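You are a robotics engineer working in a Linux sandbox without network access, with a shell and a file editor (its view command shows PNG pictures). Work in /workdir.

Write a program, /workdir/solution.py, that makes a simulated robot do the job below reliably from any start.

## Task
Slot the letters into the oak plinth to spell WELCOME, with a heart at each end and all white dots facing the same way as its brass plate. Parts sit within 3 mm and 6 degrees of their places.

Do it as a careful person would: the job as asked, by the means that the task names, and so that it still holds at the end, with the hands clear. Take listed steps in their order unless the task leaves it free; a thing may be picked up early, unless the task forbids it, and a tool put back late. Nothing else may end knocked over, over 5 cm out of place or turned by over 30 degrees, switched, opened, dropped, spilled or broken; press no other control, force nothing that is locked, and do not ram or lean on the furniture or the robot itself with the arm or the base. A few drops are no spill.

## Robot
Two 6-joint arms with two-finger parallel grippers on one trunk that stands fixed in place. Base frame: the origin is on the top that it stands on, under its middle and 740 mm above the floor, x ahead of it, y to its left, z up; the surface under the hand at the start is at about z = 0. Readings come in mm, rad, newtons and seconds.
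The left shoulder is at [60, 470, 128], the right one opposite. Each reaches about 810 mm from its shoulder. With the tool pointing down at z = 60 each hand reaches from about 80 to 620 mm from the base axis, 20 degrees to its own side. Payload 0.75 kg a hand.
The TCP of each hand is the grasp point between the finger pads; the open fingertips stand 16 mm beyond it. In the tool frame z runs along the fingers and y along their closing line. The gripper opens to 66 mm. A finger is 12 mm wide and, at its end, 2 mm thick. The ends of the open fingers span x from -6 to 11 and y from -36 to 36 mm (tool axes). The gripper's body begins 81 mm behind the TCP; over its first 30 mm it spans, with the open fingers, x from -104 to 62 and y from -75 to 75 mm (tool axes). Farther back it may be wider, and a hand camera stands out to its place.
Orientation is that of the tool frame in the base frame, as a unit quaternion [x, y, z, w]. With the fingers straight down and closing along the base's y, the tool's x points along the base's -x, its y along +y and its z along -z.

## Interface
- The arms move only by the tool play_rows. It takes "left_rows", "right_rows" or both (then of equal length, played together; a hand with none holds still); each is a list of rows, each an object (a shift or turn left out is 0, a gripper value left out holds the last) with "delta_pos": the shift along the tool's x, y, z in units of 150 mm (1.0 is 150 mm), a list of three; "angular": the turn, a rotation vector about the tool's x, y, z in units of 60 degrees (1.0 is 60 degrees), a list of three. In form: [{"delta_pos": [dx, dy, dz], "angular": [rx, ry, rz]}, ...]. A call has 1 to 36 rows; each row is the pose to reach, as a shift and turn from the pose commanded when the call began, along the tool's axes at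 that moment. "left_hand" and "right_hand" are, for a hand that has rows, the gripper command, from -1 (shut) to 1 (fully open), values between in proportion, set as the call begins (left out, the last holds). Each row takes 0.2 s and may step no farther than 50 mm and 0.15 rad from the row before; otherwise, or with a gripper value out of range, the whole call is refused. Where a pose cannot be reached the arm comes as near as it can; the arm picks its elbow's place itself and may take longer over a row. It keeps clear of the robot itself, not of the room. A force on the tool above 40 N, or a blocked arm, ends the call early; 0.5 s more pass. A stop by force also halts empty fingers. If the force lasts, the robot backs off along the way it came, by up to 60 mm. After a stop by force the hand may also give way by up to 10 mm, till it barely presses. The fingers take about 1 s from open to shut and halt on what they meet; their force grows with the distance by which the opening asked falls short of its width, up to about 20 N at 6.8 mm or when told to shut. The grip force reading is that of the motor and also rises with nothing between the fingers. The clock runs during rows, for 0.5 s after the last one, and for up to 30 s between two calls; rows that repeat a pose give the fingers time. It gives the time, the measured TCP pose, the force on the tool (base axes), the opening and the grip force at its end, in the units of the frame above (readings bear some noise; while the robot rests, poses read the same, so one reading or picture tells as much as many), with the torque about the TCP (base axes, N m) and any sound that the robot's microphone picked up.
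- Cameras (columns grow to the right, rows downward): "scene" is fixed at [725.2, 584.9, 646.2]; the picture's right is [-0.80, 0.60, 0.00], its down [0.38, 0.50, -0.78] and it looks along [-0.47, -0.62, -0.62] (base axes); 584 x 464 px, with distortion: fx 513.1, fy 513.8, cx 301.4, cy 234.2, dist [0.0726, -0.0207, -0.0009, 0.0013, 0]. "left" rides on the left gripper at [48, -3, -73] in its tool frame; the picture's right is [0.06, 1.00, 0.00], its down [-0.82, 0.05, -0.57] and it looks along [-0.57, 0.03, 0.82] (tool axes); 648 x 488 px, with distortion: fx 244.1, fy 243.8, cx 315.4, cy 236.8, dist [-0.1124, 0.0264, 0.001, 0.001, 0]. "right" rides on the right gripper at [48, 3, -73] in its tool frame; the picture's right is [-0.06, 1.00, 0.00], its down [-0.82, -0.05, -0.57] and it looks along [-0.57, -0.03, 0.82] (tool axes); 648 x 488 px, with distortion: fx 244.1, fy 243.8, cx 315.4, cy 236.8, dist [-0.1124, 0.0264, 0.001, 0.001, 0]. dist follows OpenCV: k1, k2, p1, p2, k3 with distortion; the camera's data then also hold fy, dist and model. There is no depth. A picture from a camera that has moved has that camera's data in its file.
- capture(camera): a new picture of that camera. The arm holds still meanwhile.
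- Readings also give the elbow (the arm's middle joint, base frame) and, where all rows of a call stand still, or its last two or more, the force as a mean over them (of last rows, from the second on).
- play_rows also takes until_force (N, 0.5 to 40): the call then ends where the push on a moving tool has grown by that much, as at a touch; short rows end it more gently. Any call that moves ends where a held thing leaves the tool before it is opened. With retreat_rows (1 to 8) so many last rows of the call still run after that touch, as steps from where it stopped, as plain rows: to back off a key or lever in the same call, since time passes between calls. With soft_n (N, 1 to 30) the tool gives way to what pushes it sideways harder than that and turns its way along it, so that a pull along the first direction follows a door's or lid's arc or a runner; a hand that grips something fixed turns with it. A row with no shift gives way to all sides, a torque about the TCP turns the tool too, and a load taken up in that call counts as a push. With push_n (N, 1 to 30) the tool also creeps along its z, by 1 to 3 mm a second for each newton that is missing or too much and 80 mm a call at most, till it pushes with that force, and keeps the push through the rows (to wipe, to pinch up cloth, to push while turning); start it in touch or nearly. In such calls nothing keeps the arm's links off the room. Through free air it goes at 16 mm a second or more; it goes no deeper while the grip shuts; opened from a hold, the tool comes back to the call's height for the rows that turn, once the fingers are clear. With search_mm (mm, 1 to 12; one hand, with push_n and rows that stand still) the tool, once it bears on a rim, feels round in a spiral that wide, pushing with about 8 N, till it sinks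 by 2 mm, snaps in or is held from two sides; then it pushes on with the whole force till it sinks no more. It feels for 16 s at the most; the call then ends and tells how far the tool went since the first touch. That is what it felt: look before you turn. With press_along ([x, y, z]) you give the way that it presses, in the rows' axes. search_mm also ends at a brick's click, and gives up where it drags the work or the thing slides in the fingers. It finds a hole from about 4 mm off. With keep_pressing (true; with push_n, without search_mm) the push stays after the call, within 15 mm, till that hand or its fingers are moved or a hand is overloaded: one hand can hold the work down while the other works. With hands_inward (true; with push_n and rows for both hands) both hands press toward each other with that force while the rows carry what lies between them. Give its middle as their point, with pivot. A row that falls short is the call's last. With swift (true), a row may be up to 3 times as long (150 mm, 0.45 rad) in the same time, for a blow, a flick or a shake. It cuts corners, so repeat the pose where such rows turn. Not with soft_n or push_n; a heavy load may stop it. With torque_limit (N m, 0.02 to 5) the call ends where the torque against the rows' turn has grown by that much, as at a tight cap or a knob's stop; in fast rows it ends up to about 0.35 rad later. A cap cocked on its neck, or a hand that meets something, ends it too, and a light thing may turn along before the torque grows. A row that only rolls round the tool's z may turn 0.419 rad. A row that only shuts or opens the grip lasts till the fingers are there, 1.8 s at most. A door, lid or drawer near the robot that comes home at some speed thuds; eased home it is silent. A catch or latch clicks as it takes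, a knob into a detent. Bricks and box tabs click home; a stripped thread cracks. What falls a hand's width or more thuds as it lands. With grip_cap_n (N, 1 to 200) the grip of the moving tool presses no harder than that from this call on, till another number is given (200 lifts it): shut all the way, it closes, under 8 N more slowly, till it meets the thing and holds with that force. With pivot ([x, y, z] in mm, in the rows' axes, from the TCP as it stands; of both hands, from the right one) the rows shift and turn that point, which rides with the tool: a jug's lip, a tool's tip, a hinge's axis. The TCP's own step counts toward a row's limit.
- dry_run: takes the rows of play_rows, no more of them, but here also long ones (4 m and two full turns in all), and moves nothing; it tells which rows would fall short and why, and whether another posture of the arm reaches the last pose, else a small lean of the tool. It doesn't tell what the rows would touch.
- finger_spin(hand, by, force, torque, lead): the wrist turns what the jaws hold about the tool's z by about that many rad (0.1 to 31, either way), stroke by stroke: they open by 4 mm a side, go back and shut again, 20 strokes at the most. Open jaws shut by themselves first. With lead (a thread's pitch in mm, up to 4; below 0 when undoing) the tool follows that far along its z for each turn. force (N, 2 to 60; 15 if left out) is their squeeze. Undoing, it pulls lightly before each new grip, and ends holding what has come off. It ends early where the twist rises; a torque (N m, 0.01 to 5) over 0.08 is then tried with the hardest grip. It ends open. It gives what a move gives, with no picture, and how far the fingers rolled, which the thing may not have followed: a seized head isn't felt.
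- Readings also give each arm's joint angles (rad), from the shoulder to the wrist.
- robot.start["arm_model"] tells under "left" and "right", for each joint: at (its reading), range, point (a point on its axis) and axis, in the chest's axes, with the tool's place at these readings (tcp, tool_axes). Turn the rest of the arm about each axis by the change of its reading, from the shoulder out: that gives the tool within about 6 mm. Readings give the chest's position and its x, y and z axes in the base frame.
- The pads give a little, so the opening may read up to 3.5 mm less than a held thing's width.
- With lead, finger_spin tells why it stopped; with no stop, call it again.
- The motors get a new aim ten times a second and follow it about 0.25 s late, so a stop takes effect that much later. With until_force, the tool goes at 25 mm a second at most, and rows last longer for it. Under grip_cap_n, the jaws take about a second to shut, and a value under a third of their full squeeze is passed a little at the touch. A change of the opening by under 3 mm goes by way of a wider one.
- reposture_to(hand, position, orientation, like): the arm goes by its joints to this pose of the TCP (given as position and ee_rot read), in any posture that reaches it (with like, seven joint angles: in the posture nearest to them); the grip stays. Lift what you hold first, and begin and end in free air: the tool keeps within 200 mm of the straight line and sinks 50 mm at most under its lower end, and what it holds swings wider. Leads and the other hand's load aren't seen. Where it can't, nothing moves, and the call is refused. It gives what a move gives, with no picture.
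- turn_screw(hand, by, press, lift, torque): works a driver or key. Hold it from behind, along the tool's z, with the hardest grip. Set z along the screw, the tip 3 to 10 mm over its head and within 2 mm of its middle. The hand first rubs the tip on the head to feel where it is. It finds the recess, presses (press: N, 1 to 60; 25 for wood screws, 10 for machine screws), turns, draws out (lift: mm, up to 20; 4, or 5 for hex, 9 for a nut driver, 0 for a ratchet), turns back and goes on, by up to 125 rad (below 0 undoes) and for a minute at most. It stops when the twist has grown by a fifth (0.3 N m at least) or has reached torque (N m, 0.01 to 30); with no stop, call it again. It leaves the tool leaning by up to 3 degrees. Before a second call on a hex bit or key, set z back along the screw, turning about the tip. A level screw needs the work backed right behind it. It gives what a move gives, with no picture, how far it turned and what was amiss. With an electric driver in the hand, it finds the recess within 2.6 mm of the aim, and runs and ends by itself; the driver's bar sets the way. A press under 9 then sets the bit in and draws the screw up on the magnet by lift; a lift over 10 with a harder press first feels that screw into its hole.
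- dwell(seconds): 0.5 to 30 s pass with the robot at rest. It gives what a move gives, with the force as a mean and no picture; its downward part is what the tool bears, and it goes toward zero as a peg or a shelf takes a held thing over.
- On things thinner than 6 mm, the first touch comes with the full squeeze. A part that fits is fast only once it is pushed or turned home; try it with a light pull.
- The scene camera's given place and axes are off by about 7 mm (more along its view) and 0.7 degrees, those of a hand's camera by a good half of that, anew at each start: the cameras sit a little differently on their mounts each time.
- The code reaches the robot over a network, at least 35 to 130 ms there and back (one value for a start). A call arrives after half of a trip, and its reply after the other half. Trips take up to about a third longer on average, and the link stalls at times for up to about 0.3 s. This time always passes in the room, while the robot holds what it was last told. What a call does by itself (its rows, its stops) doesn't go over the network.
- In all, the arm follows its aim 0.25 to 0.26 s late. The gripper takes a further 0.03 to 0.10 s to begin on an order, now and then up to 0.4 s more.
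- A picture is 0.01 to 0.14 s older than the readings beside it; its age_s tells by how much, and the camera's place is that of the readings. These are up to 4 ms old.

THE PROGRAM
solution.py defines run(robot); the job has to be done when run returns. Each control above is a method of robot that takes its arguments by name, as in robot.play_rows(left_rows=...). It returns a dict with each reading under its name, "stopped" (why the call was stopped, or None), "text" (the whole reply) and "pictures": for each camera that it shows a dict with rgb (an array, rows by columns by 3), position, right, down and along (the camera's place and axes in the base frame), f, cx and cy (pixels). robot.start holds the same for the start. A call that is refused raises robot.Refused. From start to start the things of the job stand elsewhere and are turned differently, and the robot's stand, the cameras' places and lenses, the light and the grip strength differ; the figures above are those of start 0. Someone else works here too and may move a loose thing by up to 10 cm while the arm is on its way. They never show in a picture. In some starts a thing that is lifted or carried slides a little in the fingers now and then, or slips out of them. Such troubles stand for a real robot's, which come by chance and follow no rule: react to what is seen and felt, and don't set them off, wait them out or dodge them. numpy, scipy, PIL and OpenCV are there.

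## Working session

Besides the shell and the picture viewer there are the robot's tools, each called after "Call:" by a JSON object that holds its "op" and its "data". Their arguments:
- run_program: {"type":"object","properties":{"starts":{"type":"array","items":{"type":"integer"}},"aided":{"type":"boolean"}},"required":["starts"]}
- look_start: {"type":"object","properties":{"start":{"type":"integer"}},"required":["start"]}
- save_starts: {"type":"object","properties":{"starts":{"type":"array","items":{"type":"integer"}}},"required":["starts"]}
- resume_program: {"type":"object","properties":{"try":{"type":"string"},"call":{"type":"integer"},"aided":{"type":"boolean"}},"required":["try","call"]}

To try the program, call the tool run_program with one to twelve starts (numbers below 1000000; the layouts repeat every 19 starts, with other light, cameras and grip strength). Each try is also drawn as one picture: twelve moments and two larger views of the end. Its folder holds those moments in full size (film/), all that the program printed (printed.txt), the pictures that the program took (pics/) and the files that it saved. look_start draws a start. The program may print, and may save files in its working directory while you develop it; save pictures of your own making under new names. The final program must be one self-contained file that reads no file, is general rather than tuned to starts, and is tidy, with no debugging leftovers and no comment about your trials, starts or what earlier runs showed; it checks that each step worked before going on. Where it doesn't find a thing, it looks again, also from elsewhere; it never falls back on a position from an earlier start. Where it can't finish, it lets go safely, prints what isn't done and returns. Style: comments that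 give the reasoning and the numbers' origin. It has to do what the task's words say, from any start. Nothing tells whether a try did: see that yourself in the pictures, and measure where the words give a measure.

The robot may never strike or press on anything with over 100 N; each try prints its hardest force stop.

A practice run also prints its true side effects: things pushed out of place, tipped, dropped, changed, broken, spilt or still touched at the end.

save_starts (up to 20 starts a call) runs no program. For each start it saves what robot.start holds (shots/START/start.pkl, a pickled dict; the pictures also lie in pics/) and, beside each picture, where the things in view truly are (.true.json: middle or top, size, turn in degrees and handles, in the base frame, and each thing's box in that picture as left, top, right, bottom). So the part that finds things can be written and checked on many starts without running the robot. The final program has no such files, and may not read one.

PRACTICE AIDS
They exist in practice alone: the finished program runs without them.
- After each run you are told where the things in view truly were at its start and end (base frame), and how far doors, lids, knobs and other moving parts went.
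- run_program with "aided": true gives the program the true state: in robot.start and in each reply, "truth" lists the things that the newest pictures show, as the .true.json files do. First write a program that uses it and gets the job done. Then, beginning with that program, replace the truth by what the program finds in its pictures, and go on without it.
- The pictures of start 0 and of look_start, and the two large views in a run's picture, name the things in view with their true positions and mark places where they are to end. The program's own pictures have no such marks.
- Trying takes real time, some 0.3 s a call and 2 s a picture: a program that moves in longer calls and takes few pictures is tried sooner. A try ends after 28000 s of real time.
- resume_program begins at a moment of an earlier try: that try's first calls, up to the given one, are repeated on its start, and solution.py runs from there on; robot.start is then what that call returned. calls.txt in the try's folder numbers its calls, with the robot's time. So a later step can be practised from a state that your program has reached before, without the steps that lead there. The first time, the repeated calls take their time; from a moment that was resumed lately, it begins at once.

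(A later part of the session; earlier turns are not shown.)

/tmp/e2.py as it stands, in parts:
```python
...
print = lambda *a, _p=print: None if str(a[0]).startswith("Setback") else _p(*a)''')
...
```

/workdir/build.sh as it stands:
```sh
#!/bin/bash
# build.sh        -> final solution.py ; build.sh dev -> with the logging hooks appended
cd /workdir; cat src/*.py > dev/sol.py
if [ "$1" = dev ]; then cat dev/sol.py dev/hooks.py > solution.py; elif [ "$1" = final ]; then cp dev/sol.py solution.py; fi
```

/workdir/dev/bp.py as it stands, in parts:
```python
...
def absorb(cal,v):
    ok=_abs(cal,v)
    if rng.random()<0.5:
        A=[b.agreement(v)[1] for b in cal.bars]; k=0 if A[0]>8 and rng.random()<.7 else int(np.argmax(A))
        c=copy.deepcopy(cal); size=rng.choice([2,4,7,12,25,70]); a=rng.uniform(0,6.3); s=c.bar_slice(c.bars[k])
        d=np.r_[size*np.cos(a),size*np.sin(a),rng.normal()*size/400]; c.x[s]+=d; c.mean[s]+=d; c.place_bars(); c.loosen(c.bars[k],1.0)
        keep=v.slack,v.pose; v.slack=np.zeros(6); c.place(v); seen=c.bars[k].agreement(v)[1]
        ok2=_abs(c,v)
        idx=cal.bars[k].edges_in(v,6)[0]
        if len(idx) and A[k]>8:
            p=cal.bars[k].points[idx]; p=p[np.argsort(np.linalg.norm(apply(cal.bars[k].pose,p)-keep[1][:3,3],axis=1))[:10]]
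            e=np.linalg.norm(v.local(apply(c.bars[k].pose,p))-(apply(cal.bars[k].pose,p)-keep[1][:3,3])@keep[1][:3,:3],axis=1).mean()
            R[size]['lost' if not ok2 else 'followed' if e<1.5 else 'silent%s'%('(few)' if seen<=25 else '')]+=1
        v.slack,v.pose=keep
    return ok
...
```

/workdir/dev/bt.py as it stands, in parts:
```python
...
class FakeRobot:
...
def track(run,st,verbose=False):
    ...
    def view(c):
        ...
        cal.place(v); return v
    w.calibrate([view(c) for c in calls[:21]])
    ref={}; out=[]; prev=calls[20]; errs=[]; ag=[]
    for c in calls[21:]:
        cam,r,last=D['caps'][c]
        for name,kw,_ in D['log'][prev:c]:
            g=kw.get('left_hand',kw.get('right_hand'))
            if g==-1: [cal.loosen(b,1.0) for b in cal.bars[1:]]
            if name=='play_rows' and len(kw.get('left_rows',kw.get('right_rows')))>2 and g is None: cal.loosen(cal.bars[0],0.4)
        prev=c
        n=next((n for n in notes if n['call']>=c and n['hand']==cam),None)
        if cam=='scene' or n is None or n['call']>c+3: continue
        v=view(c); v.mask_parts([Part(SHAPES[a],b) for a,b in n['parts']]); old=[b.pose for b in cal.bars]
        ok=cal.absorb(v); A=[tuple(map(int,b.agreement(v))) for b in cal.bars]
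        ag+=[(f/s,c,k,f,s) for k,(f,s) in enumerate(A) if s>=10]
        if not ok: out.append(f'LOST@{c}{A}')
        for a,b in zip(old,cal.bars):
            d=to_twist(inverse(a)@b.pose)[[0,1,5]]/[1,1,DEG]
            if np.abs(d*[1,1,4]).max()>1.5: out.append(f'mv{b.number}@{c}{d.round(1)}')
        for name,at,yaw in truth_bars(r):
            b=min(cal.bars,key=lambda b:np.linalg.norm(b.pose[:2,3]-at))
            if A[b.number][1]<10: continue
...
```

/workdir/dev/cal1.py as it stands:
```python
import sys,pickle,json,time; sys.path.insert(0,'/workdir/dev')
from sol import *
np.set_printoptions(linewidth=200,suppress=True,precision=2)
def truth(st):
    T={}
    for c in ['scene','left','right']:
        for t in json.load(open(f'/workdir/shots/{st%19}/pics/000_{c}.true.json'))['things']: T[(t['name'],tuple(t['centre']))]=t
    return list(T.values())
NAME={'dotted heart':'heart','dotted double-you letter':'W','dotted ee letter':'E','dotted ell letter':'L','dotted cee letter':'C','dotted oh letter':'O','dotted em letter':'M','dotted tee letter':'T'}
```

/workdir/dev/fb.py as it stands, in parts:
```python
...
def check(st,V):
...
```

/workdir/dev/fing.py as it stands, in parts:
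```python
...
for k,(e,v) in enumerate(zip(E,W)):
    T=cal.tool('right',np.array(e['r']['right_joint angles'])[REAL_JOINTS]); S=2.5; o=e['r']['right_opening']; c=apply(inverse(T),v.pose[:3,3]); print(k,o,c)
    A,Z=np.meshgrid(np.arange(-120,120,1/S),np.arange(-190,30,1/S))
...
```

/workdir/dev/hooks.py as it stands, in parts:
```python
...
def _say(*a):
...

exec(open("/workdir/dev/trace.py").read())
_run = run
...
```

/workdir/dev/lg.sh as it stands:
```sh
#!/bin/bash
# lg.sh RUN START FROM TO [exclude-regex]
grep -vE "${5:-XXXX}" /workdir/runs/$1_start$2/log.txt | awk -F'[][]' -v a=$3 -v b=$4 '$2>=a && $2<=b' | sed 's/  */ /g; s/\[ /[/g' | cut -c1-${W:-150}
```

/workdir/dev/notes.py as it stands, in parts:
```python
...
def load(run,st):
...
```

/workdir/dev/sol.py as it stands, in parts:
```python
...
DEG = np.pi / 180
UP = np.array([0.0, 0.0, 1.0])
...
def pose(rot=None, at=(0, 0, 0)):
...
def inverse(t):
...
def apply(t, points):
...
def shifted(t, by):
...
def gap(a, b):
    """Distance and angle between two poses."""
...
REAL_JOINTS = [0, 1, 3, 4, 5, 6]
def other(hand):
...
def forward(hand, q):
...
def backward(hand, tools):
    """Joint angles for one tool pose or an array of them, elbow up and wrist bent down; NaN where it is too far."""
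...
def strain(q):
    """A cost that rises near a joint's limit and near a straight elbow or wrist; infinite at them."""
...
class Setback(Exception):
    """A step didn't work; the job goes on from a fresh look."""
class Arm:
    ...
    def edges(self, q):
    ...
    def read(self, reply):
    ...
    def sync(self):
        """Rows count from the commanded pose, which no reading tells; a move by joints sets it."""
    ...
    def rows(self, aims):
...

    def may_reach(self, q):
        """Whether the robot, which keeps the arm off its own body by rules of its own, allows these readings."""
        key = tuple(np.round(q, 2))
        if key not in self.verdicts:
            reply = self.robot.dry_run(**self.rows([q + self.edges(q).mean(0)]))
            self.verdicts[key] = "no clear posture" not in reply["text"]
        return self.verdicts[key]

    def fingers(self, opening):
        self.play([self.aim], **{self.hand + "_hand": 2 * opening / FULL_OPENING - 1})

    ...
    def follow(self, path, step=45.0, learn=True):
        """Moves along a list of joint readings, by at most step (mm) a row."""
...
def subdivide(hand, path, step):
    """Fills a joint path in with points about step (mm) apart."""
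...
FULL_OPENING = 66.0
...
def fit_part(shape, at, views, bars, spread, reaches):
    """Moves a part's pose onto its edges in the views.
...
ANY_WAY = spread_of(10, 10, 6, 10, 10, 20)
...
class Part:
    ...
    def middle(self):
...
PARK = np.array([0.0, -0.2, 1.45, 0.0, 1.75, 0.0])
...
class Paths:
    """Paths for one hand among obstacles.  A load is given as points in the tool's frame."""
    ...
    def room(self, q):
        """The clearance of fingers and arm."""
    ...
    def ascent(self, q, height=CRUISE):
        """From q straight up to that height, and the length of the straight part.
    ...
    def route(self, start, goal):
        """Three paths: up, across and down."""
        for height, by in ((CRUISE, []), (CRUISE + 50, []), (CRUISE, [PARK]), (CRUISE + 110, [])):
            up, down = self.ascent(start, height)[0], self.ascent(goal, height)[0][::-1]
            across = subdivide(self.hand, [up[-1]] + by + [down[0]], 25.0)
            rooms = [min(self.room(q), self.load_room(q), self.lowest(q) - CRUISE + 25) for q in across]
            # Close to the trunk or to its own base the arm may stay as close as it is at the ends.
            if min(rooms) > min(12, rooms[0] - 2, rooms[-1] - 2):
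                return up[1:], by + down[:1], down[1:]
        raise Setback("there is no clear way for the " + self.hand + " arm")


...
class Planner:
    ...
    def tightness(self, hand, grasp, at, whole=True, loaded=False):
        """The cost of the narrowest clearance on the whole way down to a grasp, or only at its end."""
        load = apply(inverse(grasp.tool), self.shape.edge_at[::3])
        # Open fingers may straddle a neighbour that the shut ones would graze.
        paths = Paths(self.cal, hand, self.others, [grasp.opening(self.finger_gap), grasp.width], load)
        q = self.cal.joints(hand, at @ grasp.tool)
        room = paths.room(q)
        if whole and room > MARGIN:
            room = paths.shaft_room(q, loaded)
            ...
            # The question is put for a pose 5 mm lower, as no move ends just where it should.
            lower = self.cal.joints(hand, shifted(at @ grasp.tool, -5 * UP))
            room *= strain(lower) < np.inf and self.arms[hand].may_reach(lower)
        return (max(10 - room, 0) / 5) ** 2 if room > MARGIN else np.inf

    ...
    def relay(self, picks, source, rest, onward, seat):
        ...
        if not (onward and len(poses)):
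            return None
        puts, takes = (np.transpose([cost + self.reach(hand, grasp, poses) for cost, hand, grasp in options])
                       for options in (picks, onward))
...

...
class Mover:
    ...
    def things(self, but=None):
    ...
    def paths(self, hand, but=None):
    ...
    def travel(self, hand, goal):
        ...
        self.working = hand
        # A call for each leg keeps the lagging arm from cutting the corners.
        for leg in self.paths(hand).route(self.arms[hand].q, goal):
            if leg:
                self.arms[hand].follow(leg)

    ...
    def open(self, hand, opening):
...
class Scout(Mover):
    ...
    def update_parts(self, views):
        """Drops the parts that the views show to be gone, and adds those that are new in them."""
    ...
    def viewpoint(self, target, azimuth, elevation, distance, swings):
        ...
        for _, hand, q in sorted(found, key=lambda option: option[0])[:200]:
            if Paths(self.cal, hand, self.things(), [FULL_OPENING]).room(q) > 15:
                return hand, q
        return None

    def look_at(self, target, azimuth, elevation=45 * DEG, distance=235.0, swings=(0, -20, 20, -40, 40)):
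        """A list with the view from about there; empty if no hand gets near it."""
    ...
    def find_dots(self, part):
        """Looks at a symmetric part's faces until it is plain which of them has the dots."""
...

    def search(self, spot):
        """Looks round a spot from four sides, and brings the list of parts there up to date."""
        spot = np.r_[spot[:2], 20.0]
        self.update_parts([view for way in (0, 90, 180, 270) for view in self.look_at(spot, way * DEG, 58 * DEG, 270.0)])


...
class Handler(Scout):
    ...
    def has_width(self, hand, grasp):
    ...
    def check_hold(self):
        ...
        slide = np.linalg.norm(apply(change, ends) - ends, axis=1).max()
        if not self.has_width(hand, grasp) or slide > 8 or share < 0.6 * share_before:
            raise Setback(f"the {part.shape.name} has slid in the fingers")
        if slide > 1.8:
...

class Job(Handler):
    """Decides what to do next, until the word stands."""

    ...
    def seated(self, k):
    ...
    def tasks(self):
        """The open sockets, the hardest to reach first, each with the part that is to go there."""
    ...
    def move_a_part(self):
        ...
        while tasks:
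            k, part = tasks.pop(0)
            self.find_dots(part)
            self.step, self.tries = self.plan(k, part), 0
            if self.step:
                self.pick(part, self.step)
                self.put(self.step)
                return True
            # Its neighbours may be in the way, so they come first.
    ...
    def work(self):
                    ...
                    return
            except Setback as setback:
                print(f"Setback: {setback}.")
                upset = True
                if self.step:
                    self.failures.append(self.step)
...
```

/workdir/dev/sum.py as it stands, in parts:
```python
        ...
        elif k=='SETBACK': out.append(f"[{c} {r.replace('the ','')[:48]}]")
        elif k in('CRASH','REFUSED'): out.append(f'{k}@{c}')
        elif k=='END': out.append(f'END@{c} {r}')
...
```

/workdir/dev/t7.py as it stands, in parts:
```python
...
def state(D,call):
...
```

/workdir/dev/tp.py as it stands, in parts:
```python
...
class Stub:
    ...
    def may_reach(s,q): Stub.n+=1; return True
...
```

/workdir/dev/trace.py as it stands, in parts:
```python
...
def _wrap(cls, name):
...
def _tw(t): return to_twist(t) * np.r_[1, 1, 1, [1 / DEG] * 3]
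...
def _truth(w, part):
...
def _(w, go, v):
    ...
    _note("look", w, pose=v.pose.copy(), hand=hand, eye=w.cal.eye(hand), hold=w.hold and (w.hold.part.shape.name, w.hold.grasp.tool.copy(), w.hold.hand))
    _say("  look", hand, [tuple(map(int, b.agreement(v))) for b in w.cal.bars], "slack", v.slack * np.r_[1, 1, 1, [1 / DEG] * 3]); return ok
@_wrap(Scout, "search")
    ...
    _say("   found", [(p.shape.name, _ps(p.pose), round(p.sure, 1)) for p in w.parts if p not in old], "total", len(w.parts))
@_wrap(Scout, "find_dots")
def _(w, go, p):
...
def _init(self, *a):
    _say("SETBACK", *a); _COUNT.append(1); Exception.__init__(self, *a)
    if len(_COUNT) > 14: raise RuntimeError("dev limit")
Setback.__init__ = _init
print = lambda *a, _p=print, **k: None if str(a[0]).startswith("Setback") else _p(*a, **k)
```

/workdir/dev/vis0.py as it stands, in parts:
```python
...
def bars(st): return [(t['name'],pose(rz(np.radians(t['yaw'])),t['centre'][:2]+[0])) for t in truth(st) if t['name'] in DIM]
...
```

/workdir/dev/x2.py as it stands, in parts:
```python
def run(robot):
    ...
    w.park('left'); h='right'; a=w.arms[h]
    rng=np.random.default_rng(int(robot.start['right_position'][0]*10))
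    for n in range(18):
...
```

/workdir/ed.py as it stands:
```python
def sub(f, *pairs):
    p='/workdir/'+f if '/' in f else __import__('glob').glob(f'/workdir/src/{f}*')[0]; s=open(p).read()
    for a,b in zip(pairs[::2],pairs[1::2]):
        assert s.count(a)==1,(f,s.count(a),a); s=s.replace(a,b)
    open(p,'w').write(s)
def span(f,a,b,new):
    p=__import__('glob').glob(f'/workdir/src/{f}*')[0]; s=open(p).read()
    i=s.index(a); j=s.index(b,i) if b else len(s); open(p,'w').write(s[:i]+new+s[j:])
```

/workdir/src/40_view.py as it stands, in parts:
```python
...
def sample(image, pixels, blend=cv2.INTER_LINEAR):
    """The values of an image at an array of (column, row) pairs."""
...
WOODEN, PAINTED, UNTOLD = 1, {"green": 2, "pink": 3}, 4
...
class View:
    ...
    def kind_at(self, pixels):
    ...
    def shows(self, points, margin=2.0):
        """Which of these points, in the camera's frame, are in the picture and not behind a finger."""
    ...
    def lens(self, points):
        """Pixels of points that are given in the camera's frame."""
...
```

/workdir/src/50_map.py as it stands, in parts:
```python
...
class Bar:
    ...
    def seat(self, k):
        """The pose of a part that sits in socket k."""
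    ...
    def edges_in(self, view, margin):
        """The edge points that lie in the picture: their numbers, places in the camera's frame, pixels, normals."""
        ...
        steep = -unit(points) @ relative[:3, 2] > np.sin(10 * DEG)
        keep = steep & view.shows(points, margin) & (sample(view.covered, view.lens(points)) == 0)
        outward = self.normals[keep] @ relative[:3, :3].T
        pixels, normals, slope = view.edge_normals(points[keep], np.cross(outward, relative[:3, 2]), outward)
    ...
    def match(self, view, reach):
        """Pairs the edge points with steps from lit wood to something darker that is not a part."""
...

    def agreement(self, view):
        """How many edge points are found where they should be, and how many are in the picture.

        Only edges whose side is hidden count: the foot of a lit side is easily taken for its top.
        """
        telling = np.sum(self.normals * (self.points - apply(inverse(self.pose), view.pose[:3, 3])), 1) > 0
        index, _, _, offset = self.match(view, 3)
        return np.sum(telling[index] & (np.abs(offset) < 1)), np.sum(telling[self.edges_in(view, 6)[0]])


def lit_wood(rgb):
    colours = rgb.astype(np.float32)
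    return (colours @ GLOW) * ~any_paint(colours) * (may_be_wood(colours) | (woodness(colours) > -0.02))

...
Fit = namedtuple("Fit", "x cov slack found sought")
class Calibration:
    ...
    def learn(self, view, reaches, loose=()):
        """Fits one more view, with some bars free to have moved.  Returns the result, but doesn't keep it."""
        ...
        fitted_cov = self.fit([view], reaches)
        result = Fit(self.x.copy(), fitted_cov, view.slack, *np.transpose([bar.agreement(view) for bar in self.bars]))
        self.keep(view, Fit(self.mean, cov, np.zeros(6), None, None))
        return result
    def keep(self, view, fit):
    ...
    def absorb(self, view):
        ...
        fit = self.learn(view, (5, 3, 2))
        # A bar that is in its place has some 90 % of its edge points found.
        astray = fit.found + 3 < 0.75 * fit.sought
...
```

```bash
cd /workdir; python - <<'EOF'
from ed import *
span('50','    def agreement(self, view):','\n\ndef lit_wood','''    def agreement(self, view):
        """How many edge points are found where they should be, and how many are in the picture; each for the
        edges that face along the bar and for those that face across it.

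        Only edges whose side is hidden count: the foot of a lit side is easily taken for its top.
        """
        telling = np.sum(self.normals * (self.points - apply(inverse(self.pose), view.pose[:3, 3])), 1) > 0
        counts = telling[:, None] & (self.normals[:, :2] != 0)
        index, _, _, offset = self.match(view, 3)
        return counts[index[np.abs(offset) < 1]].sum(0), counts[self.edges_in(view, 6)[0]].sum(0)
''')
sub('50','''        result = Fit(self.x.copy(), fitted_cov, view.slack, *np.transpose([bar.agreement(view) for bar in self.bars]))
''','''        found, sought = np.stack([bar.agreement(view) for bar in self.bars], 1)
        result = Fit(self.x.copy(), fitted_cov, view.slack, found, sought)
''')
span('50','        # A bar that is in its place has some 90 %',None,'''        # A bar that is in its place has 90 % or more of its edge points found.
        astray = np.any(fit.found + 1.5 < 0.75 * fit.sought, 1)
        if astray.any():
            second = self.learn(view, (18, 12, 8, 5, 3, 2), list(itertools.compress(self.bars, astray)))
            if (second.found.sum() > fit.found.sum() + 2
                    and np.all((second.found + 1 > 0.7 * second.sought)[astray])):
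                fit = second
        if fit.found.sum() > 0.5 * fit.sought.sum():
            self.keep(view, fit)
        return not np.any((fit.sought > 15) & (fit.found < 0.25 * fit.sought))


''')
sub('dev/bt.py','tuple(map(int,b.agreement(v)))','tuple(map(int,np.sum(b.agreement(v),1)))')
sub('dev/bp.py','A=[b.agreement(v)[1] for','A=[b.agreement(v)[1].sum() for','seen=c.bars[k].agreement(v)[1]','seen=c.bars[k].agreement(v)[1].sum()')
sub('dev/trace.py','tuple(map(int, b.agreement(v)))','tuple(map(int, np.sum(b.agreement(v), 1)))')
EOF
./build.sh; cd dev; (python bp.py 018 55 46 11 > /tmp/a.txt &  python bp.py 018 53 54 56 > /tmp/b.txt; wait); cat /tmp/a.txt /tmp/b.txt
```

```text
018 55 views 125 agree [0.71 0.85 1.  ] [(116, 2, 29, 43), (375, 0, 7, 10), (170, 2, 22, 31)] 
     
    BAD 0 
018 46 views 121 agree [0.9 1.  1. ] [(143, 0, 9, 25), (156, 0, 27, 32), (127, 0, 14, 16)] 
     
    BAD 0 
018 11 views 260 agree [0.75 0.98 1.  ] [(273, 0, 0, 19), (614, 0, 3, 16), (886, 0, 4, 16)] 
    LOST@273[(0, 19), (54, 54), (53, 53)] 
    BAD 0 
2 {'followed': 32, 'silent': 1, 'silent(few)': 1}
4 {'followed': 23, 'silent': 5, 'silent(few)': 1}
7 {'followed': 20, 'silent': 5, 'lost': 1}
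12 {'lost': 1, 'followed': 22, 'silent': 2, 'silent(few)': 2}
25 {'followed': 11, 'lost': 23, 'silent(few)': 4, 'silent': 2}
70 {'lost': 22, 'silent(few)': 4, 'silent': 1}
018 53 views 105 agree [0.96 1.   1.  ] [(303, 0, 15, 18), (156, 0, 100, 109), (88, 2, 15, 16)] 
     
    BAD 0 
018 54 views 85 agree [0.97 1.   1.  ] [(232, 0, 46, 49), (75, 0, 38, 40), (237, 1, 23, 24)] 
     
    BAD 0 
018 56 views 86 agree [0.97 1.   1.  ] [(168, 0, 3, 12), (256, 0, 3, 12), (86, 0, 35, 36)] 
     
    BAD 0 
2 {'followed': 9, 'silent(few)': 1, 'silent': 2}
4 {'followed': 12, 'silent': 4, 'silent(few)': 1}
7 {'followed': 11, 'silent': 1}
12 {'followed': 10, 'silent': 1, 'lost': 1}
25 {'lost': 5, 'followed': 8, 'silent(few)': 2, 'silent': 1}
70 {'silent(few)': 2, 'lost': 16}
```

```bash
cd /workdir; python - <<'EOF'
from ed import *
sub('50','''        keep = steep & view.shows(points, margin) & (sample(view.covered, view.lens(points)) == 0)
''','''        pixels = view.lens(points)
        hidden = (sample(view.covered, pixels) > 0) | np.isin(view.kind_at(pixels), list(PAINTED.values()))
        keep = steep & view.shows(points, margin) & ~hidden
''')
EOF
./build.sh; python dev/sum.py 018 46 54; grep -n -B4 'fell short' runs/018_start46/log.txt | cut -c1-190 | head -50
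```

```text
018_start46 SURVEY@46 O->5r [55 stopped in row 9 (right hand): held thing left t] [58 O has slipped out] search [63 there is no clear way for right arm] SURVEY@104 O->5r(t) ~ O->5l M->6r C->4r E->7l ~ L->3r heart->8l ~ ~ E->2r [289 arm fell short] E->2r [295 arm fell short] E->2r [301 arm fell short] E->2r [325 arm fell short] E->2r [339 arm fell short] E->2r [355 arm fell short] E->2r(t) E->2r mv2 mv2 mv2 W->1r mv2 heart->0r ~ END@468 real 1242 

018_start54 SURVEY@46 M->6r E->7l O->5r C->4r ~ heart->8l L->3r E->2r ~ [200 something is in hand's way] m again W->1r ~ heart->0r END@269 real 954 

185-[284]   locate heart [-0.  -0.   0.1 -0.2 -0.2  0.4] share 0.90 TRUTH d [4.8 3.5 0.4] dyaw -0.7 tilt 0 (est 0.3)
186-[285] PICK E->2 right A pad [-11.   0.  67.] x [-0.9  0.   0.5] lean 30>30 cost 2.8 SEAT
187-[288]   look right [(13, 13), (73, 73), (0, 0)] slack [-0.1 -0.2 -0.   0.   0.   0. ]
188-[288]   locate E [-0.1  0.3  0.2 -0.   0.1  0.1] share 0.94 TRUTH d [ 1.6  4.7 -0.5] dyaw -0.9 tilt 0 (est 0.3)
189:[289] SETBACK the arm fell short
190-[292] PICK E->2 right A pad [-13.   0.  67.] x [-0.9  0.   0.5] lean 30>30 cost 5.0 SEAT
191-[294]   look right [(13, 13), (71, 71), (0, 0)] slack [-0.  -0.1  0.   0.   0.   0. ]
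192-[294]   locate E [-0.1 -0.2  0.2 -0.1  0.1  0.2] share 0.94 TRUTH d [ 1.6  4.8 -0.3] dyaw -0.7 tilt 0 (est 0.3)
193:[295] SETBACK the arm fell short
194-[298] PICK E->2 right A pad [-11.   0.  67.] x [-0.9  0.   0.5] lean 30>30 cost 6.8 SEAT
195-[300]   look right [(13, 13), (73, 73), (0, 0)] slack [-0.  -0.1  0.   0.   0.   0. ]
196-[300]   locate E [ 0.  -0.1  0.2 -0.  -0.  -0.1] share 0.94 TRUTH d [ 1.7  4.8 -0.1] dyaw -0.8 tilt 0 (est 0.3)
197:[301] SETBACK the arm fell short
198-[322] PICK E->2 right A pad [-11.   0.  67.] x [-0.9  0.   0.5] lean 30>30 cost 8.8 SEAT
199-[324]   look right [(13, 13), (73, 73), (0, 0)] slack [-0.1 -0.   0.   0.   0.   0. ]
200-[324]   locate E [-0.1  0.1  0.2 -0.   0.  -0.1] share 0.94 TRUTH d [1.6 4.7 0.1] dyaw -0.9 tilt 0 (est 0.4)
201:[325] SETBACK the arm fell short
202-[336] PICK E->2 right A pad [-11.   0.  67.] x [-0.9  0.   0.5] lean 30>30 cost 10.8 SEAT
203-[338]   look right [(13, 13), (73, 73), (0, 0)] slack [-0.1 -0.  -0.1  0.  -0.  -0. ]
204-[338]   locate E [-0.   0.   0.2 -0.   0.1  0.2] share 0.94 TRUTH d [1.6 4.7 0.3] dyaw -0.8 tilt 0 (est 0.4)
205:[339] SETBACK the arm fell short
206-[352] PICK E->2 right A pad [-11.   0.  67.] x [-0.9  0.   0.5] lean 30>30 cost 12.8 SEAT
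207-[354]   look right [(13, 13), (72, 72), (0, 0)] slack [-0.  -0.1 -0.   0.   0.   0. ]
208-[354]   locate E [ 0.  -0.   0.2 -0.  -0.  -0.1] share 0.94 TRUTH d [1.6 4.7 0.5] dyaw -0.9 tilt 0 (est 0.4)
209:[355] SETBACK the arm fell short
```

```bash
cd /workdir/dev; python - <<'EOF'
from t7 import *
D=load('018',46)
for c in range(284,292):
    name,kw,r=D['log'][c-1]
    print(c,name,len(kw.get('right_rows',[])), [k for k in r if 'reach' in k], r['text'][:330].replace('\n',' | ') if name!='capture' else '')
    if 'right_joint angles' in r: print('    q',np.array(r['right_joint angles'])[REAL_JOINTS], r['right_position'])
n,cal,parts=state(D,288)
E=[p for p in parts if p.shape.name=='E']; print([p.pose[:3,3] for p in E])
print(collections.Counter(r['text'][:120] for n,k,r in D['log'] if n=='dry_run') if 0 else '')
for i,(n,k,r) in enumerate(D['log']):
    if n=='dry_run' and 280<i<325: print(i,r['text'][:200].replace('\n',' | '))
EOF
dev/lg.sh 018 46 46 64 2>/dev/null || ./lg.sh 018 46 47 64
```

```text
284 capture 0 [] 
285 dry_run 1 [] right hand would fall short: row 1 (row 1: the arm would meet the robot's body; short by 43.0 mm and 0.175 rad; another posture of the arm reaches the last pose)
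286 play_rows 0 [] clock: 541.8 | left_position: [370.1, 469.9, 331.4] | left_ee_rot: [-0.003, 0.997, 0.004, 0.074] | left_wrist_force: [5.1, 0.0, 2.1] | left_moment: [-0.05, -0.15, 0.04] | left_opening: 33.8 | left_finger_force: 0.1 | left_joint angles: [0.007, -0.209, 0.0, 1.457, -0.01, 1.745, 0.009] | left_elbow: [55.9, 470.0, 434.1] | right_position: [369.0, -4
    q [-0.   -0.21  1.44 -0.    1.75  0.  ] [369.0, -471.2, 337.3]
287 play_rows 20 [] clock: 546.5 | left_position: [369.1, 470.2, 331.4] | left_ee_rot: [-0.002, 0.997, 0.004, 0.074] | left_wrist_force: [3.9, -0.9, 0.9] | left_moment: [-0.02, -0.11, -0.02] | left_opening: 33.8 | left_finger_force: 0.0 | left_joint angles: [0.007, -0.211, 0.0, 1.461, -0.01, 1.745, 0.009] | left_elbow: [55.0, 469.9, 433.9] | right_position: [99.1, -
    q [ 1.42 -0.4   2.35 -0.11  1.71 -0.18] [99.1, -354.5, 143.7]
288 capture 0 [] 
289 play_rows 9 ['right hand out of reach, approached as far as the arm can'] clock: 548.2 | left_position: [368.9, 470.2, 331.4] | left_ee_rot: [-0.002, 0.997, 0.004, 0.074] | left_wrist_force: [3.3, -0.5, 1.4] | left_moment: [-0.03, -0.09, -0.02] | left_opening: 33.8 | left_finger_force: 0.0 | left_joint angles: [0.007, -0.211, 0.0, 1.461, -0.01, 1.747, 0.009] | left_elbow: [55.0, 469.9, 433.9] | right_position: [97.4, -
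    q [ 1.43 -0.32  2.44 -0.1   1.54 -0.16] [97.4, -355.2, 101.4]
290 play_rows 7 [] clock: 550.3 | left_position: [368.6, 470.2, 331.5] | left_ee_rot: [-0.002, 0.997, 0.004, 0.074] | left_wrist_force: [3.6, -1.1, 1.6] | left_moment: [-0.04, -0.07, 0.0] | left_opening: 33.8 | left_finger_force: 0.0 | left_joint angles: [0.007, -0.213, 0.0, 1.461, -0.01, 1.747, 0.009] | left_elbow: [55.0, 469.9, 433.9] | right_position: [97.0, -35
    q [ 1.43 -0.39  2.35 -0.1   1.7  -0.17] [97.0, -354.6, 140.2]
291 reposture_to 0 [] clock: 551.2 | left_position: [368.6, 470.0, 331.4] | left_ee_rot: [-0.002, 0.997, 0.004, 0.074] | left_wrist_force: [3.9, 0.7, 1.7] | left_moment: [-0.03, -0.07, -0.02] | left_opening: 33.8 | left_finger_force: 0.0 | left_joint angles: [0.007, -0.213, 0.0, 1.461, -0.01, 1.747, 0.009] | left_elbow: [55.0, 469.9, 433.9] | right_position: [97.1, -3
    q [ 1.43 -0.39  2.35 -0.1   1.7  -0.18] [97.1, -354.5, 140.3]
[array([345.34,  92.59,  16.18]), array([ 100.95, -345.05,   -0.15])]

284 right hand would fall short: row 1 (row 1: the arm would meet the robot's body; short by 43.0 mm and 0.175 rad; another posture of the arm reaches the last pose)
291 right hand would fall short: row 1 (row 1: the arm would meet the robot's body; short by 29.0 mm and 0.0 rad; no clear posture reaches the last pose from here; it does with the tool turned by [0.175, 
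297 right hand would fall short: row 1 (row 1: the arm would meet the robot's body; short by 29.0 mm and 0.0 rad; another posture of the arm reaches the last pose)
303 right hand would fall short: row 1 (row 1: the arm would meet the robot's body; short by 18.0 mm and 0.401 rad; no clear posture reaches the last pose from here; it does with the tool turned by [-0.22
304 right hand would fall short: row 1 (row 1: the arm would meet the robot's body; short by 18.0 mm and 0.506 rad; no clear posture reaches the last pose from here; it does with the tool turned by [-0.22
305 right hand would fall short: row 1 (row 1: the arm would meet the robot's body; short by 19.0 mm and 0.419 rad; no clear posture reaches the last pose from here; it does with the tool turned by [-0.20
306 right hand would fall short: row 1 (row 1: the arm would meet the robot's body; short by 18.0 mm and 0.541 rad; no clear posture reaches the last pose from here; it does with the tool turned by [-0.20
307 right hand would fall short: row 1 (row 1: the arm would meet the robot's body; short by 20.0 mm and 0.436 rad; no clear posture reaches the last pose from here; it does with the tool turned by [-0.19
308 right hand would fall short: row 1 (row 1: the arm would meet the robot's body; short by 15.0 mm and 0.471 rad; no clear posture reaches the last pose from here; it does with the tool turned by [-0.19
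309 right hand would fall short: row 1 (row 1: the arm would meet the robot's body; short by 21.0 mm and 0.471 rad; no clear posture reaches the last pose from here; it does with the tool turned by [-0.15
310 right hand would fall short: row 1 (row 1: the arm would meet the robot's body; short by 16.0 mm and 0.489 rad; no clear posture reaches the last pose from here; it does with the tool turned by [-0.15
311 right hand would fall short: row 1 (row 1: the arm would meet the robot's body; short by 22.0 mm and 0.489 rad; no clear posture reaches the last pose from here; it does with the tool turned by [-0.14
312 right hand would fall short: row 1 (row 1: the arm would meet the robot's body; short by 16.0 mm and 0.506 rad; no clear posture reaches the last pose from here; it does with the tool turned by [-0.14
313 right hand would fall short: row 1 (row 1: the arm would meet the robot's body; short by 16.0 mm and 0.524 rad; no clear posture reaches the last pose from here; it does with the tool turned by [-0.07
314 right hand would fall short: row 1 (row 1: the arm would meet the robot's body; short by 16.0 mm and 0.524 rad; no clear posture reaches the last pose from here; it does with the tool turned by [-0.03
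315 right hand would fall short: row 1 (row 1: the arm would meet the robot's body; short by 50.0 mm and 0.0 rad; another posture of the arm reaches the last pose)
316 every row is in reach
317 right hand would fall short: row 1 (row 1: the arm would meet the robot's body; short by 25.0 mm and 1.134 rad; another posture of the arm reaches the last pose)
318 right hand would fall short: row 1 (row 1: the arm would meet the robot's body; short by 27.0 mm and 0.087 rad; no clear posture reaches the last pose from here; it does with the tool turned by [0.0, 
319 every row is in reach
320 every row is in reach
321 every row is in reach
[47] PICK O->5 right A pad [17. 0. 45.] x [-1. 0. 0.] lean 1>0 cost 1.1 SEAT
[51] look right [(85, 85), (31, 31), (44, 44)] slack [-0.1 0.2 0. -0. -0. 0. ]
[51] locate O [-0.3 -0.1 0.2 0.1 0.1 -0.5] share 0.96 TRUTH d [4.8 5.1 -1.7] dyaw -0.2 tilt 0 (est 0.8)
[54] look right [(51, 51), (13, 13), (4, 4)] slack [-0.1 0.1 -0. -0. -0. 0. ]
[54] note [-4.2 0.8 0.8 0.5 4.3 -0.4] share 0.90 TRUTH d [4.6 5.4 -0.5] dyaw -0.3 tilt 0 (est 0.8)
[55] STOPPED stopped in row 9 (right hand): the held thing left the tool; the commanded pose is now the measured one
[55] SETBACK stopped in row 9 (right hand): the held thing left the tool; the commanded pose is now the measured one
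[58] SETBACK the O has slipped out
[59] SEARCH [102.4 -58.7 165.6]
[61] look right [(110, 110), (41, 41), (39, 39)] slack [0.1 -0. -0. 0. 0. 0. ]
[63] look right [(200, 200), (44, 44), (124, 124)] slack [0. 0.1 -0. -0. 0. -0.1]
[63] SETBACK there is no clear way for the right arm
```

```bash
cd /workdir; cat > /tmp/probe_tail.py <<'EOF'


def run(robot):
    job = Job(robot)
    for arm in job.arms.values():
        arm.sync()
    arm = job.arms["right"]
    def ask(q, tag):
        above = backward("right", shifted(forward("right", q), 100 * UP))
        path = subdivide("right", [arm.q, PARK, above, q], 150.0)[1:]
        try:
            r = robot.dry_run(**arm.rows([p + arm.edges(p).mean(0) for p in path]))
            print(tag, len(path), r["text"][:330])
        except robot.Refused as e:
            print(tag, len(path), "REFUSED", e)
    top = np.array([1.42, -0.4, 2.35, -0.11, 1.71, -0.18])
    for dz in (0, -30, -50, -80):
        ask(backward("right", shifted(forward("right", top), dz * UP)), dz)
    arm.follow([np.array([0.9, 0.3, 1.2, 0.0, 1.6, 2.9])])
    ask(np.array([0.9, 0.6, 1.4, 0.0, 1.1, -2.9]), "far roll")
    ask(np.array([-0.5, 0.6, 1.4, 0.5, 1.1, 2.9]), "far roll2")
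    ask(backward("right", shifted(forward("right", top), -80 * UP)), "again")
EOF
cat dev/sol.py /tmp/probe_tail.py > solution.py
```

```text
(no output)
```

Call:
{"op": "run_program", "data": {"starts": [46], "aided": true}}

```text
start 46: the program ran to its end; ended at 8 s after 10 calls; force stops 0; side effects: none; picture: runs/019_start46/film.png
truly, at the start (base frame, mm): oak plinth middle [339.0, -82.0, 15.0], turned 89.0 degrees; dotted heart middle [101.0, -247.0, 31.0], turned -101.0 degrees; dotted double-you letter middle [210.0, 257.0, 40.0], turned 88.0 degrees; dotted ee letter middle [99.0, -350.0, 40.0], turned 94.0 degrees; dotted ell letter middle [146.0, 107.0, 40.0], turned 150.0 degrees; dotted cee letter middle [167.0, -106.0, 40.0], turned -15.0 degrees; dotted oh letter middle [99.0, -65.0, 40.0], turned -18.0 degrees; dotted em letter middle [154.0, -344.0, 40.0], turned 160.0 degrees; dotted ee letter middle [462.0, 264.0, 40.0], turned -150.0 degrees; dotted heart middle [241.0, 61.0, 37.0], turned 88.0 degrees; letter holder middle [235.0, -295.0, 10.0], turned 90.0 degrees; letter holder middle [244.0, 141.0, 10.0], turned 88.0 degrees; dotted tee letter middle [235.0, -215.0, 46.0], turned 90.0 degrees
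truly, at the end (base frame, mm): oak plinth middle [339.0, -82.0, 15.0], turned 89.0 degrees; dotted heart middle [101.0, -247.0, 31.0], turned -101.0 degrees; dotted double-you letter middle [210.0, 257.0, 40.0], turned 88.0 degrees; dotted ee letter middle [99.0, -350.0, 40.0], turned 94.0 degrees; dotted ell letter middle [146.0, 107.0, 40.0], turned 150.0 degrees; dotted cee letter middle [167.0, -106.0, 40.0], turned -15.0 degrees; dotted oh letter middle [99.0, -65.0, 40.0], turned -18.0 degrees; dotted em letter middle [154.0, -344.0, 40.0], turned 160.0 degrees; dotted ee letter middle [462.0, 264.0, 40.0], turned -150.0 degrees; dotted heart middle [241.0, 61.0, 37.0], turned 88.0 degrees; dotted tee letter middle [235.0, -215.0, 46.0], turned 90.0 degrees; letter holder middle [235.0, -295.0, 10.0], turned 90.0 degrees; letter holder middle [244.0, 141.0, 10.0], turned 88.0 degrees
0 6 every row is in reach
-30 6 every row is in reach
-50 6 right hand would fall short: row 6 (row 6: the arm would meet the robot's body; short by 8.0 mm and 0.0 rad; no clear posture reaches the last pose from here; it does with the tool turned by [0.0, 0.227, -0.122] rad about the base axes)
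-80 6 right hand would fall short: row 6 (row 6: the arm would meet the robot's body; short by 39.0 mm and 0.0 rad; no clear posture reaches the last pose from here)
far roll 15 right hand would fall short: row 8, 9, 10, 11, 12, 13, 14, 15 (row 8: joint 6 at its end (1 is at the shoulder); short by 19.0 mm and 2.199 rad; another posture of the arm reaches the last pose)
far roll2 15 every row is in reach
again 10 right hand would fall short: row 8, 9, 10 (row 8: joint 6 at its end (1 is at the shoulder); short by 46.0 mm and 2.932 rad; no clear posture reaches the last pose from here)
```

```bash
cd /workdir; python - <<'EOF'
from ed import *
span('25','    def may_reach(self, q):','    def fingers(self','''    def may_descend(self, top, end):
        """Whether the robot, which keeps the arm off its own body by rules of its own, allows this way down."""
        key = tuple(np.round(end, 2))
        if key not in self.verdicts:
            reply = self.robot.dry_run(**self.rows([q + self.edges(q).mean(0) for q in (top, end)]))
            # The first row goes straight and the real path doesn't, so its failure means nothing.
            self.verdicts[key] = "(row 2:" not in reply["text"] and "no clear posture" not in reply["text"]
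        return self.verdicts[key]

''')
sub('80','''            room *= strain(lower) < np.inf and self.arms[hand].may_reach(lower)
''','''            room *= strain(lower) < np.inf and self.arms[hand].may_descend(paths.ascent(q)[0][-1], lower)
''')
sub('75','''        """Three paths: up, across and down."""''','''        """Three paths: up, across and down; or None."""''','''        raise Setback("there is no clear way for the " + self.hand + " arm")
''','''        return None
''')
sub('84','''        # A call for each leg keeps the lagging arm from cutting the corners.
        for leg in self.paths(hand).route(self.arms[hand].q, goal):
''','''        legs = self.paths(hand).route(self.arms[hand].q, goal)
        if not legs:
            raise Setback(f"there is no clear way for the {hand} arm")
        # A call for each leg keeps the lagging arm from cutting the corners.
        for leg in legs:
''')
sub('86','''            if Paths(self.cal, hand, self.things(), [FULL_OPENING]).room(q) > 15:
''','''            paths = Paths(self.cal, hand, self.things(), [FULL_OPENING])
            if paths.room(q) > 15 and paths.route(self.arms[hand].q, q):
''')
EOF
./build.sh; dev/lg.sh 018 54 190 215; cat dev/tp.py dev/tpall.sh
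```

```text
[190] glide miss [1.1 -1.2 -0.6] ang 0.1 z 87.6 F [0.8 -1.1 -4.7]
[190] held 17.2 26.6 off plan [0.9 0. 0.3 0. 0.2 0. ]
[193] look right [(35, 35), (73, 73), (0, 0)] slack [-0. 0.1 -0.1 -0. 0. -0. ]
[193] note [-5.2 0. -10.5 -0.5 5.9 0.6] share 0.48 TRUTH d [-0.2 16.2 12. ] dyaw 0.3 tilt 9 (est 1.0)
[193] check* [5.6 -0.5 0.8 -0.6 -0.8 0.2] share 0.69/0.94 TRUTH d [-0.2 16.2 12. ] dyaw 0.3 tilt 9 (est 1.0)
[195] look right [(52, 52), (44, 44), (0, 0)] slack [0. 0.1 -0.2 -0. 0. 0. ]
[195] check [0.2 0.1 0.1 0.5 -0.5 -0.4] share 0.50/0.48 TRUTH d [-0.1 16.1 11.7] dyaw -0.2 tilt 9 (est 0.5)
[196] glide miss [2.5 1.6 8.1] ang 1.3 z 89.6 F [-1.3 -2.2 20.4]
[197] glide miss [2.2 2.1 7.8] ang 1.4 z 89.3 F [-2.5 -1.8 20.9]
[198] glide miss [1.2 2.7 7.5] ang 1.3 z 89.0 F [1.6 0.8 21.8]
[199] glide miss [1. 2.1 7.4] ang 1.2 z 88.8 F [2.2 0.8 24.4]
[200] glide miss [0.6 0.6 5.9] ang 0.8 z 87.4 F [0.2 0.3 22.6]
[200] SETBACK something is in the hand's way
[208] look right [(125, 125), (117, 117), (124, 124)] slack [0. -0.1 0.1 -0. -0. 0. ]
[208] look left [(90, 94), (65, 65), (19, 19)] slack [-0. -0. -0.1 -0. 0. 0. ]
[208] note [-3. 0. 0.9 0.1 2.2 0.4] share 0.81 TRUTH d [1.3 0.9 -0.2] dyaw -0.8 tilt 21 (est 21.3)
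[208] MEASURED [-19. 0.2 -8.2 0.3 6.9 0. ] pad [-3.8 0.1 48.5]
[208] PUT again SEAT cost 0.8
[210] look right [(64, 64), (59, 59), (11, 11)] slack [-0.1 0.1 -0.1 -0. -0. -0. ]
[210] check [0.4 -0. -0.1 -0.1 -0.3 -0.2] share 0.93/0.81 TRUTH d [1.3 0.8 -0.4] dyaw 0.0 tilt 1 (est 0.0)
[212] look right [(61, 61), (49, 49), (0, 0)] slack [-0.1 -0. 0.1 0. 0. 0. ]
[212] check [0.4 -0. -0. -0. -0.3 -0.2] share 0.89/0.81 TRUTH d [0.9 1.6 0.1] dyaw 0.1 tilt 1 (est 0.2)
[213] glide miss [0.2 0. 0.3] ang 0.2 z 89.2 F [1.2 0.3 3.1]
[214] glide miss [-0.2 -0.5 0.1] ang 0.1 z 77.1 F [1.3 0.3 2.4]
[215] glide miss [0.1 0.1 1.8] ang 0.1 z 72.8 F [2.5 -0.2 6.8]
from cal1 import *
import os
def world(st):
    start=pickle.load(open(f'/workdir/shots/{st}/start.pkl','rb')); cal=Calibration(start); bars=make_bars(); T=truth(st); parts=[]; k=1
    for t in T:
        if 'oak' in t['name']: cal.put_bar(bars[0],np.r_[t['centre'][:2],t['yaw']*DEG],1)
        elif 'holder' in t['name']: cal.put_bar(bars[k],np.r_[t['centre'][:2],t['yaw']*DEG],1); k+=1
        else:
            S=SHAPES[NAME[t['name']]]; c=np.array(t['centre'])
            if t['tilt']<10: at=pose(rot_z(t['yaw']*DEG),c-S.middle)
            else:
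                r=min(S.rests[1:],key=lambda r:abs(apply(r,S.middle)[2]-c[2]))
                yaw=t['yaw']*DEG
                for f in ('/tmp/parts%d.pkl'%s for s in (st+19,)):
                    if os.path.exists(f):
                        p=[p for p in pickle.load(open(f,'rb')) if np.linalg.norm(p.middle()-c)<25]
                        if p: at=p[0].pose; at=shifted(at,(c-p[0].middle())*[1,1,0]); break
                else: at=pose(rot_z(yaw),c*[1,1,0])@r
            parts.append(Part(S,at))
    return cal,bars,parts
class Stub:
    n=0
    def may_reach(s,q): Stub.n+=1; return True
ARMS={h:Stub() for h in HANDS}
def show(g,at):
    t=at@g.tool; return f"lean{np.arccos(-t[2,2])/DEG:.0f}"
if __name__=='__main__':
  for st in map(int,sys.argv[1:]):
    cal,bars,parts=world(st); done={}; t0=time.time(); out=[]
    order=sorted(range(9),key=lambda k:-min(np.linalg.norm(bars[0].seat(k)[:3,3]-SHOULDER[h]) for h in HANDS))
    for k in order:
        seat=bars[0].seat(k)
        p=min((p for p in parts if p.shape.name==WORD[k] and p not in done.values()),key=lambda p:np.linalg.norm(p.middle()-seat[:3,3])); s=WORD[k]+':'
        for i in range(4):
            O=cal.bars+[o for o in parts if o is not p]; step=Planner(cal,ARMS,O,p,WIDE_GAP).next_step(seat)
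            if not step: step=Planner(cal,ARMS,O,p,NARROW_GAP).next_step(seat); s+=' NARROW'
            if not step: s+=' NONE'; break
            s+=f" {step.hand[0]}{'A' if step.grasp.by_faces else 'B'}z{apply(step.grasp.tool,PAD)[2]:.0f} {show(step.grasp,p.pose)}>{show(step.grasp,step.to)[4:]} c{step.cost:.1f}"+('' if step.seats else f" @{step.to[0,3]:.0f},{step.to[1,3]:.0f}{'' if step.to[2,2]>.99 else ' LYING'};")
            p.pose=step.to
            if step.seats: done[k]=p; break
        out.append(s)
    print(st,round(time.time()-t0),'s',Stub.n,' | '.join(out),flush=True)
export OMP_NUM_THREADS=1
(python3 tp.py 0 1 2 3 4 5 6 7 8 9 > /tmp/a.txt &  python3 tp.py 10 11 12 13 14 15 16 17 18 > /tmp/b.txt; wait); cat /tmp/a.txt /tmp/b.txt | sed 's/ | /\n   /g' | grep -E "^[0-9]|NONE|NARROW|LYING|lean[5-9]|B|>[5-9]" | sed 's/  */ /g' | tr '\n' '|' | sed 's/|\([0-9]\)/\n\1/g'
```

```bash
cd /workdir; sed -i 's/def may_reach(s,q)/def may_descend(s,t,q)/' dev/tp.py; cat > dev/ck.py <<'EOF'
import sys,glob,re,numpy as np
def vec(s): return np.array(list(map(float,s.split())))
R=[]
for d in sorted(sum((glob.glob(f'/workdir/runs/{r}_start*') for r in sys.argv[1:]),[])):
    L=open(d+'/log.txt').read().split('\n'); D=[vec(m[1]) for l in L if (m:=re.search(r'locate.*TRUTH d \[(.*?)\]',l))]
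    if not D: continue
    base=np.median(D,0)
    for i,l in enumerate(L):
        m=re.match(r'\[(\d+)\] +check(\*?) \[(.*?)\] share (\S+)/(\S+) *(?:TRUTH d \[(.*?)\].*tilt (\S+) \(est (\S+)\))?',l)
        if not m: continue
        t=vec(m[3]); err=np.linalg.norm(vec(m[6])-base) if m[6] else 99; n=re.search(r'note .*share (\S+)',L[i-1]) if m[2] else None
        R.append((d[-11:],int(m[1]),np.linalg.norm(t[:3]),float(m[4])/float(m[5]),float(n[1])/float(m[5]) if n else -1,err,'SETBACK' in L[i-1],abs(float(m[7])-float(m[8])) if m[6] else 99))
print(len(R))
print('undetected:'); [print('  %s %d slide %.1f ratio %.2f note %.2f err %.1f %s dtilt %.0f'%r) for r in R if r[5]>4 and not r[6]]
print('false alarms:'); [print('  %s %d slide %.1f ratio %.2f note %.2f err %.1f %s dtilt %.0f'%r) for r in R if r[5]<=4 and r[6]]
print('followed ok:',[(round(float(r[2]),1),round(r[3],2),round(r[4],2)) for r in R if r[5]<=4 and r[4]>0 and (min(r[3],r[4])<.85)], sum(r[5]<=4 and r[4]>0 for r in R))
print('still ok ratios',np.percentile([r[3] for r in R if r[5]<=4 and r[4]<0],[1,3,10,50]).round(2))
EOF
python dev/ck.py 016 018
```

```text
447
undetected:
  /016_start2 82 slide 3.0 ratio 0.63 note 0.63 err 7.6 False dtilt 4
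  018_start11 259 slide 2.7 ratio 1.08 note 1.13 err 5.0 False dtilt 14
  018_start11 261 slide 0.6 ratio 0.89 note -1.00 err 5.9 False dtilt 15
  018_start54 193 slide 5.7 ratio 0.73 note 0.51 err 19.3 False dtilt 8
  018_start54 195 slide 0.2 ratio 1.04 note -1.00 err 19.0 False dtilt 8
  018_start54 230 slide 1.8 ratio 0.84 note 0.80 err 5.8 False dtilt 2
  018_start54 232 slide 1.4 ratio 0.97 note -1.00 err 5.5 False dtilt 2
  018_start54 237 slide 1.3 ratio 0.94 note -1.00 err 5.3 False dtilt 0
  018_start56 128 slide 3.6 ratio 1.00 note 1.00 err 4.0 False dtilt 1
  018_start56 261 slide 0.8 ratio 1.09 note -1.00 err 4.4 False dtilt 1
false alarms:
  018_start11 387 slide 2.4 ratio 0.57 note -1.00 err 1.2 True dtilt 1
  018_start11 398 slide 1.2 ratio 0.49 note -1.00 err 0.5 True dtilt 1
followed ok: [(3.8, 0.83, 0.94), (1.9, 0.81, 0.81), (5.8, 0.77, 0.81), (2.8, 0.85, 0.85), (6.5, 0.83, 0.81), (5.0, 0.82, 0.86)] 54
still ok ratios [0.78 0.87 0.93 1.  ]
```

```bash
cd /workdir; cat >> dev/ck.py <<'EOF'
print('true alarms',[(round(float(r[2]),1),round(r[3],2),round(float(r[5]))) for r in R if r[5]>4 and r[6]])
EOF
python dev/ck.py 016 018 | tail -1
```

```text
true alarms [(2.5, 0.23, 99), (1.9, 0.51, 5), (2.1, 0.47, 13), (9.4, 1.08, 8), (8.6, 0.84, 10), (9.0, 1.01, 10), (10.8, 0.71, 20), (4.9, 0.07, 99), (9.1, 1.0, 8), (5.4, 0.56, 13)]
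```

```bash
cd /workdir; python - <<'EOF'
from ed import *
sub('88','''        if not self.has_width(hand, grasp) or slide > 8 or share < 0.6 * share_before:
''','''        # A fit that has missed a large slide finds less of the rim; a good one keeps 80 % or more of it.
        if not self.has_width(hand, grasp) or slide > 8 or share < 0.75 * share_before:
''')
sub('86','''    def search(self, spot):
        """Looks round a spot from four sides, and brings the list of parts there up to date."""
        spot = np.r_[spot[:2], 20.0]
        self.update_parts([view for way in (0, 90, 180, 270) for view in self.look_at(spot, way * DEG, 58 * DEG, 270.0)])
''','''    def look_round(self, spot):
        return [view for way in (0, 90, 180, 270) for view in self.look_at(spot, way * DEG, 58 * DEG, 270.0)]

    def search(self, spot):
        """Brings the list of parts round a spot up to date."""
        self.update_parts(self.look_round(np.r_[spot[:2], 20.0]))

    def remeasure(self, part):
        """Fits a part to views from all round, as a single view can't tell height from distance."""
        views = self.look_round(part.middle())
        at, share = fit_part(part.shape, part.pose, views, self.cal.bars, ANY_WAY, (8, 5, 3, 2))
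        if share > 0.6:
            part.pose = at
''')
sub('90','''            k, part = tasks.pop(0)
            self.find_dots(part)
''','''            k, part = tasks.pop(0)
            if gap(part.pose, self.plinth.seat(k))[0] < 12:
                self.remeasure(part)
            self.find_dots(part)
            if self.seated(k):
                return True
''','''            except Setback as setback:
                print(f"Setback: {setback}.")
                upset = True
''','''            except MISHAPS as setback:
                print(f"Setback: {setback}.")
                upset = True
''','''            except Setback as setback:
                print(f"Setback: {setback}.")
        left''','''            except MISHAPS as setback:
                print(f"Setback: {setback}.")
        left''','''class Job(Handler):
''','''# A fit to a picture that shows next to nothing may break down, which is a setback like any other.
MISHAPS = (Setback, ValueError, cv2.error)


class Job(Handler):
''')
sub('dev/trace.py','''@_wrap(Scout, "find_dots")''','''@_wrap(Scout, "remeasure")
def _(w, go, p):
    old = p.pose; go(); _say("REMEASURE", p.shape.name, _tw(inverse(old) @ p.pose), _truth(w, p))
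@_wrap(Scout, "find_dots")''', '''print = lambda *a, _p=print, **k: None if str(a[0]).startswith("Setback") else _p(*a, **k)''',
'''def print(*a, _p=print, **k):
    import sys
    if not str(a[0]).startswith("Setback"): _p(*a, **k)
    elif not isinstance(sys.exc_info()[1], Setback): _say("MISHAP", _tb.format_exc())''','len(_COUNT) > 14','len(_COUNT) > 22')
sub('dev/sum.py',"('CRASH','REFUSED')","('CRASH','REFUSED','MISHAP','REMEASURE')")
EOF
./build.sh dev; cd dev; timeout 500 python smoke.py 018 54 80; tail -3 /tmp/smoke/log.txt
```

```text
end of replay
[78]   note [-0.1  0.9  0.5  1.1  0.6 -0.1] share 0.89 TRUTH d [ 2.1  0.9 -0.2] dyaw 0.5 tilt 1 (est 0.2)
[79]     glide miss [-1.1  0.2 -0.2] ang 0.3 z 99.6 F [ 0.1 -0.2 -3.9]
[79]   held 17.2 25.7 off plan [0.4 0.  0.5 0.  0.3 0. ]
```

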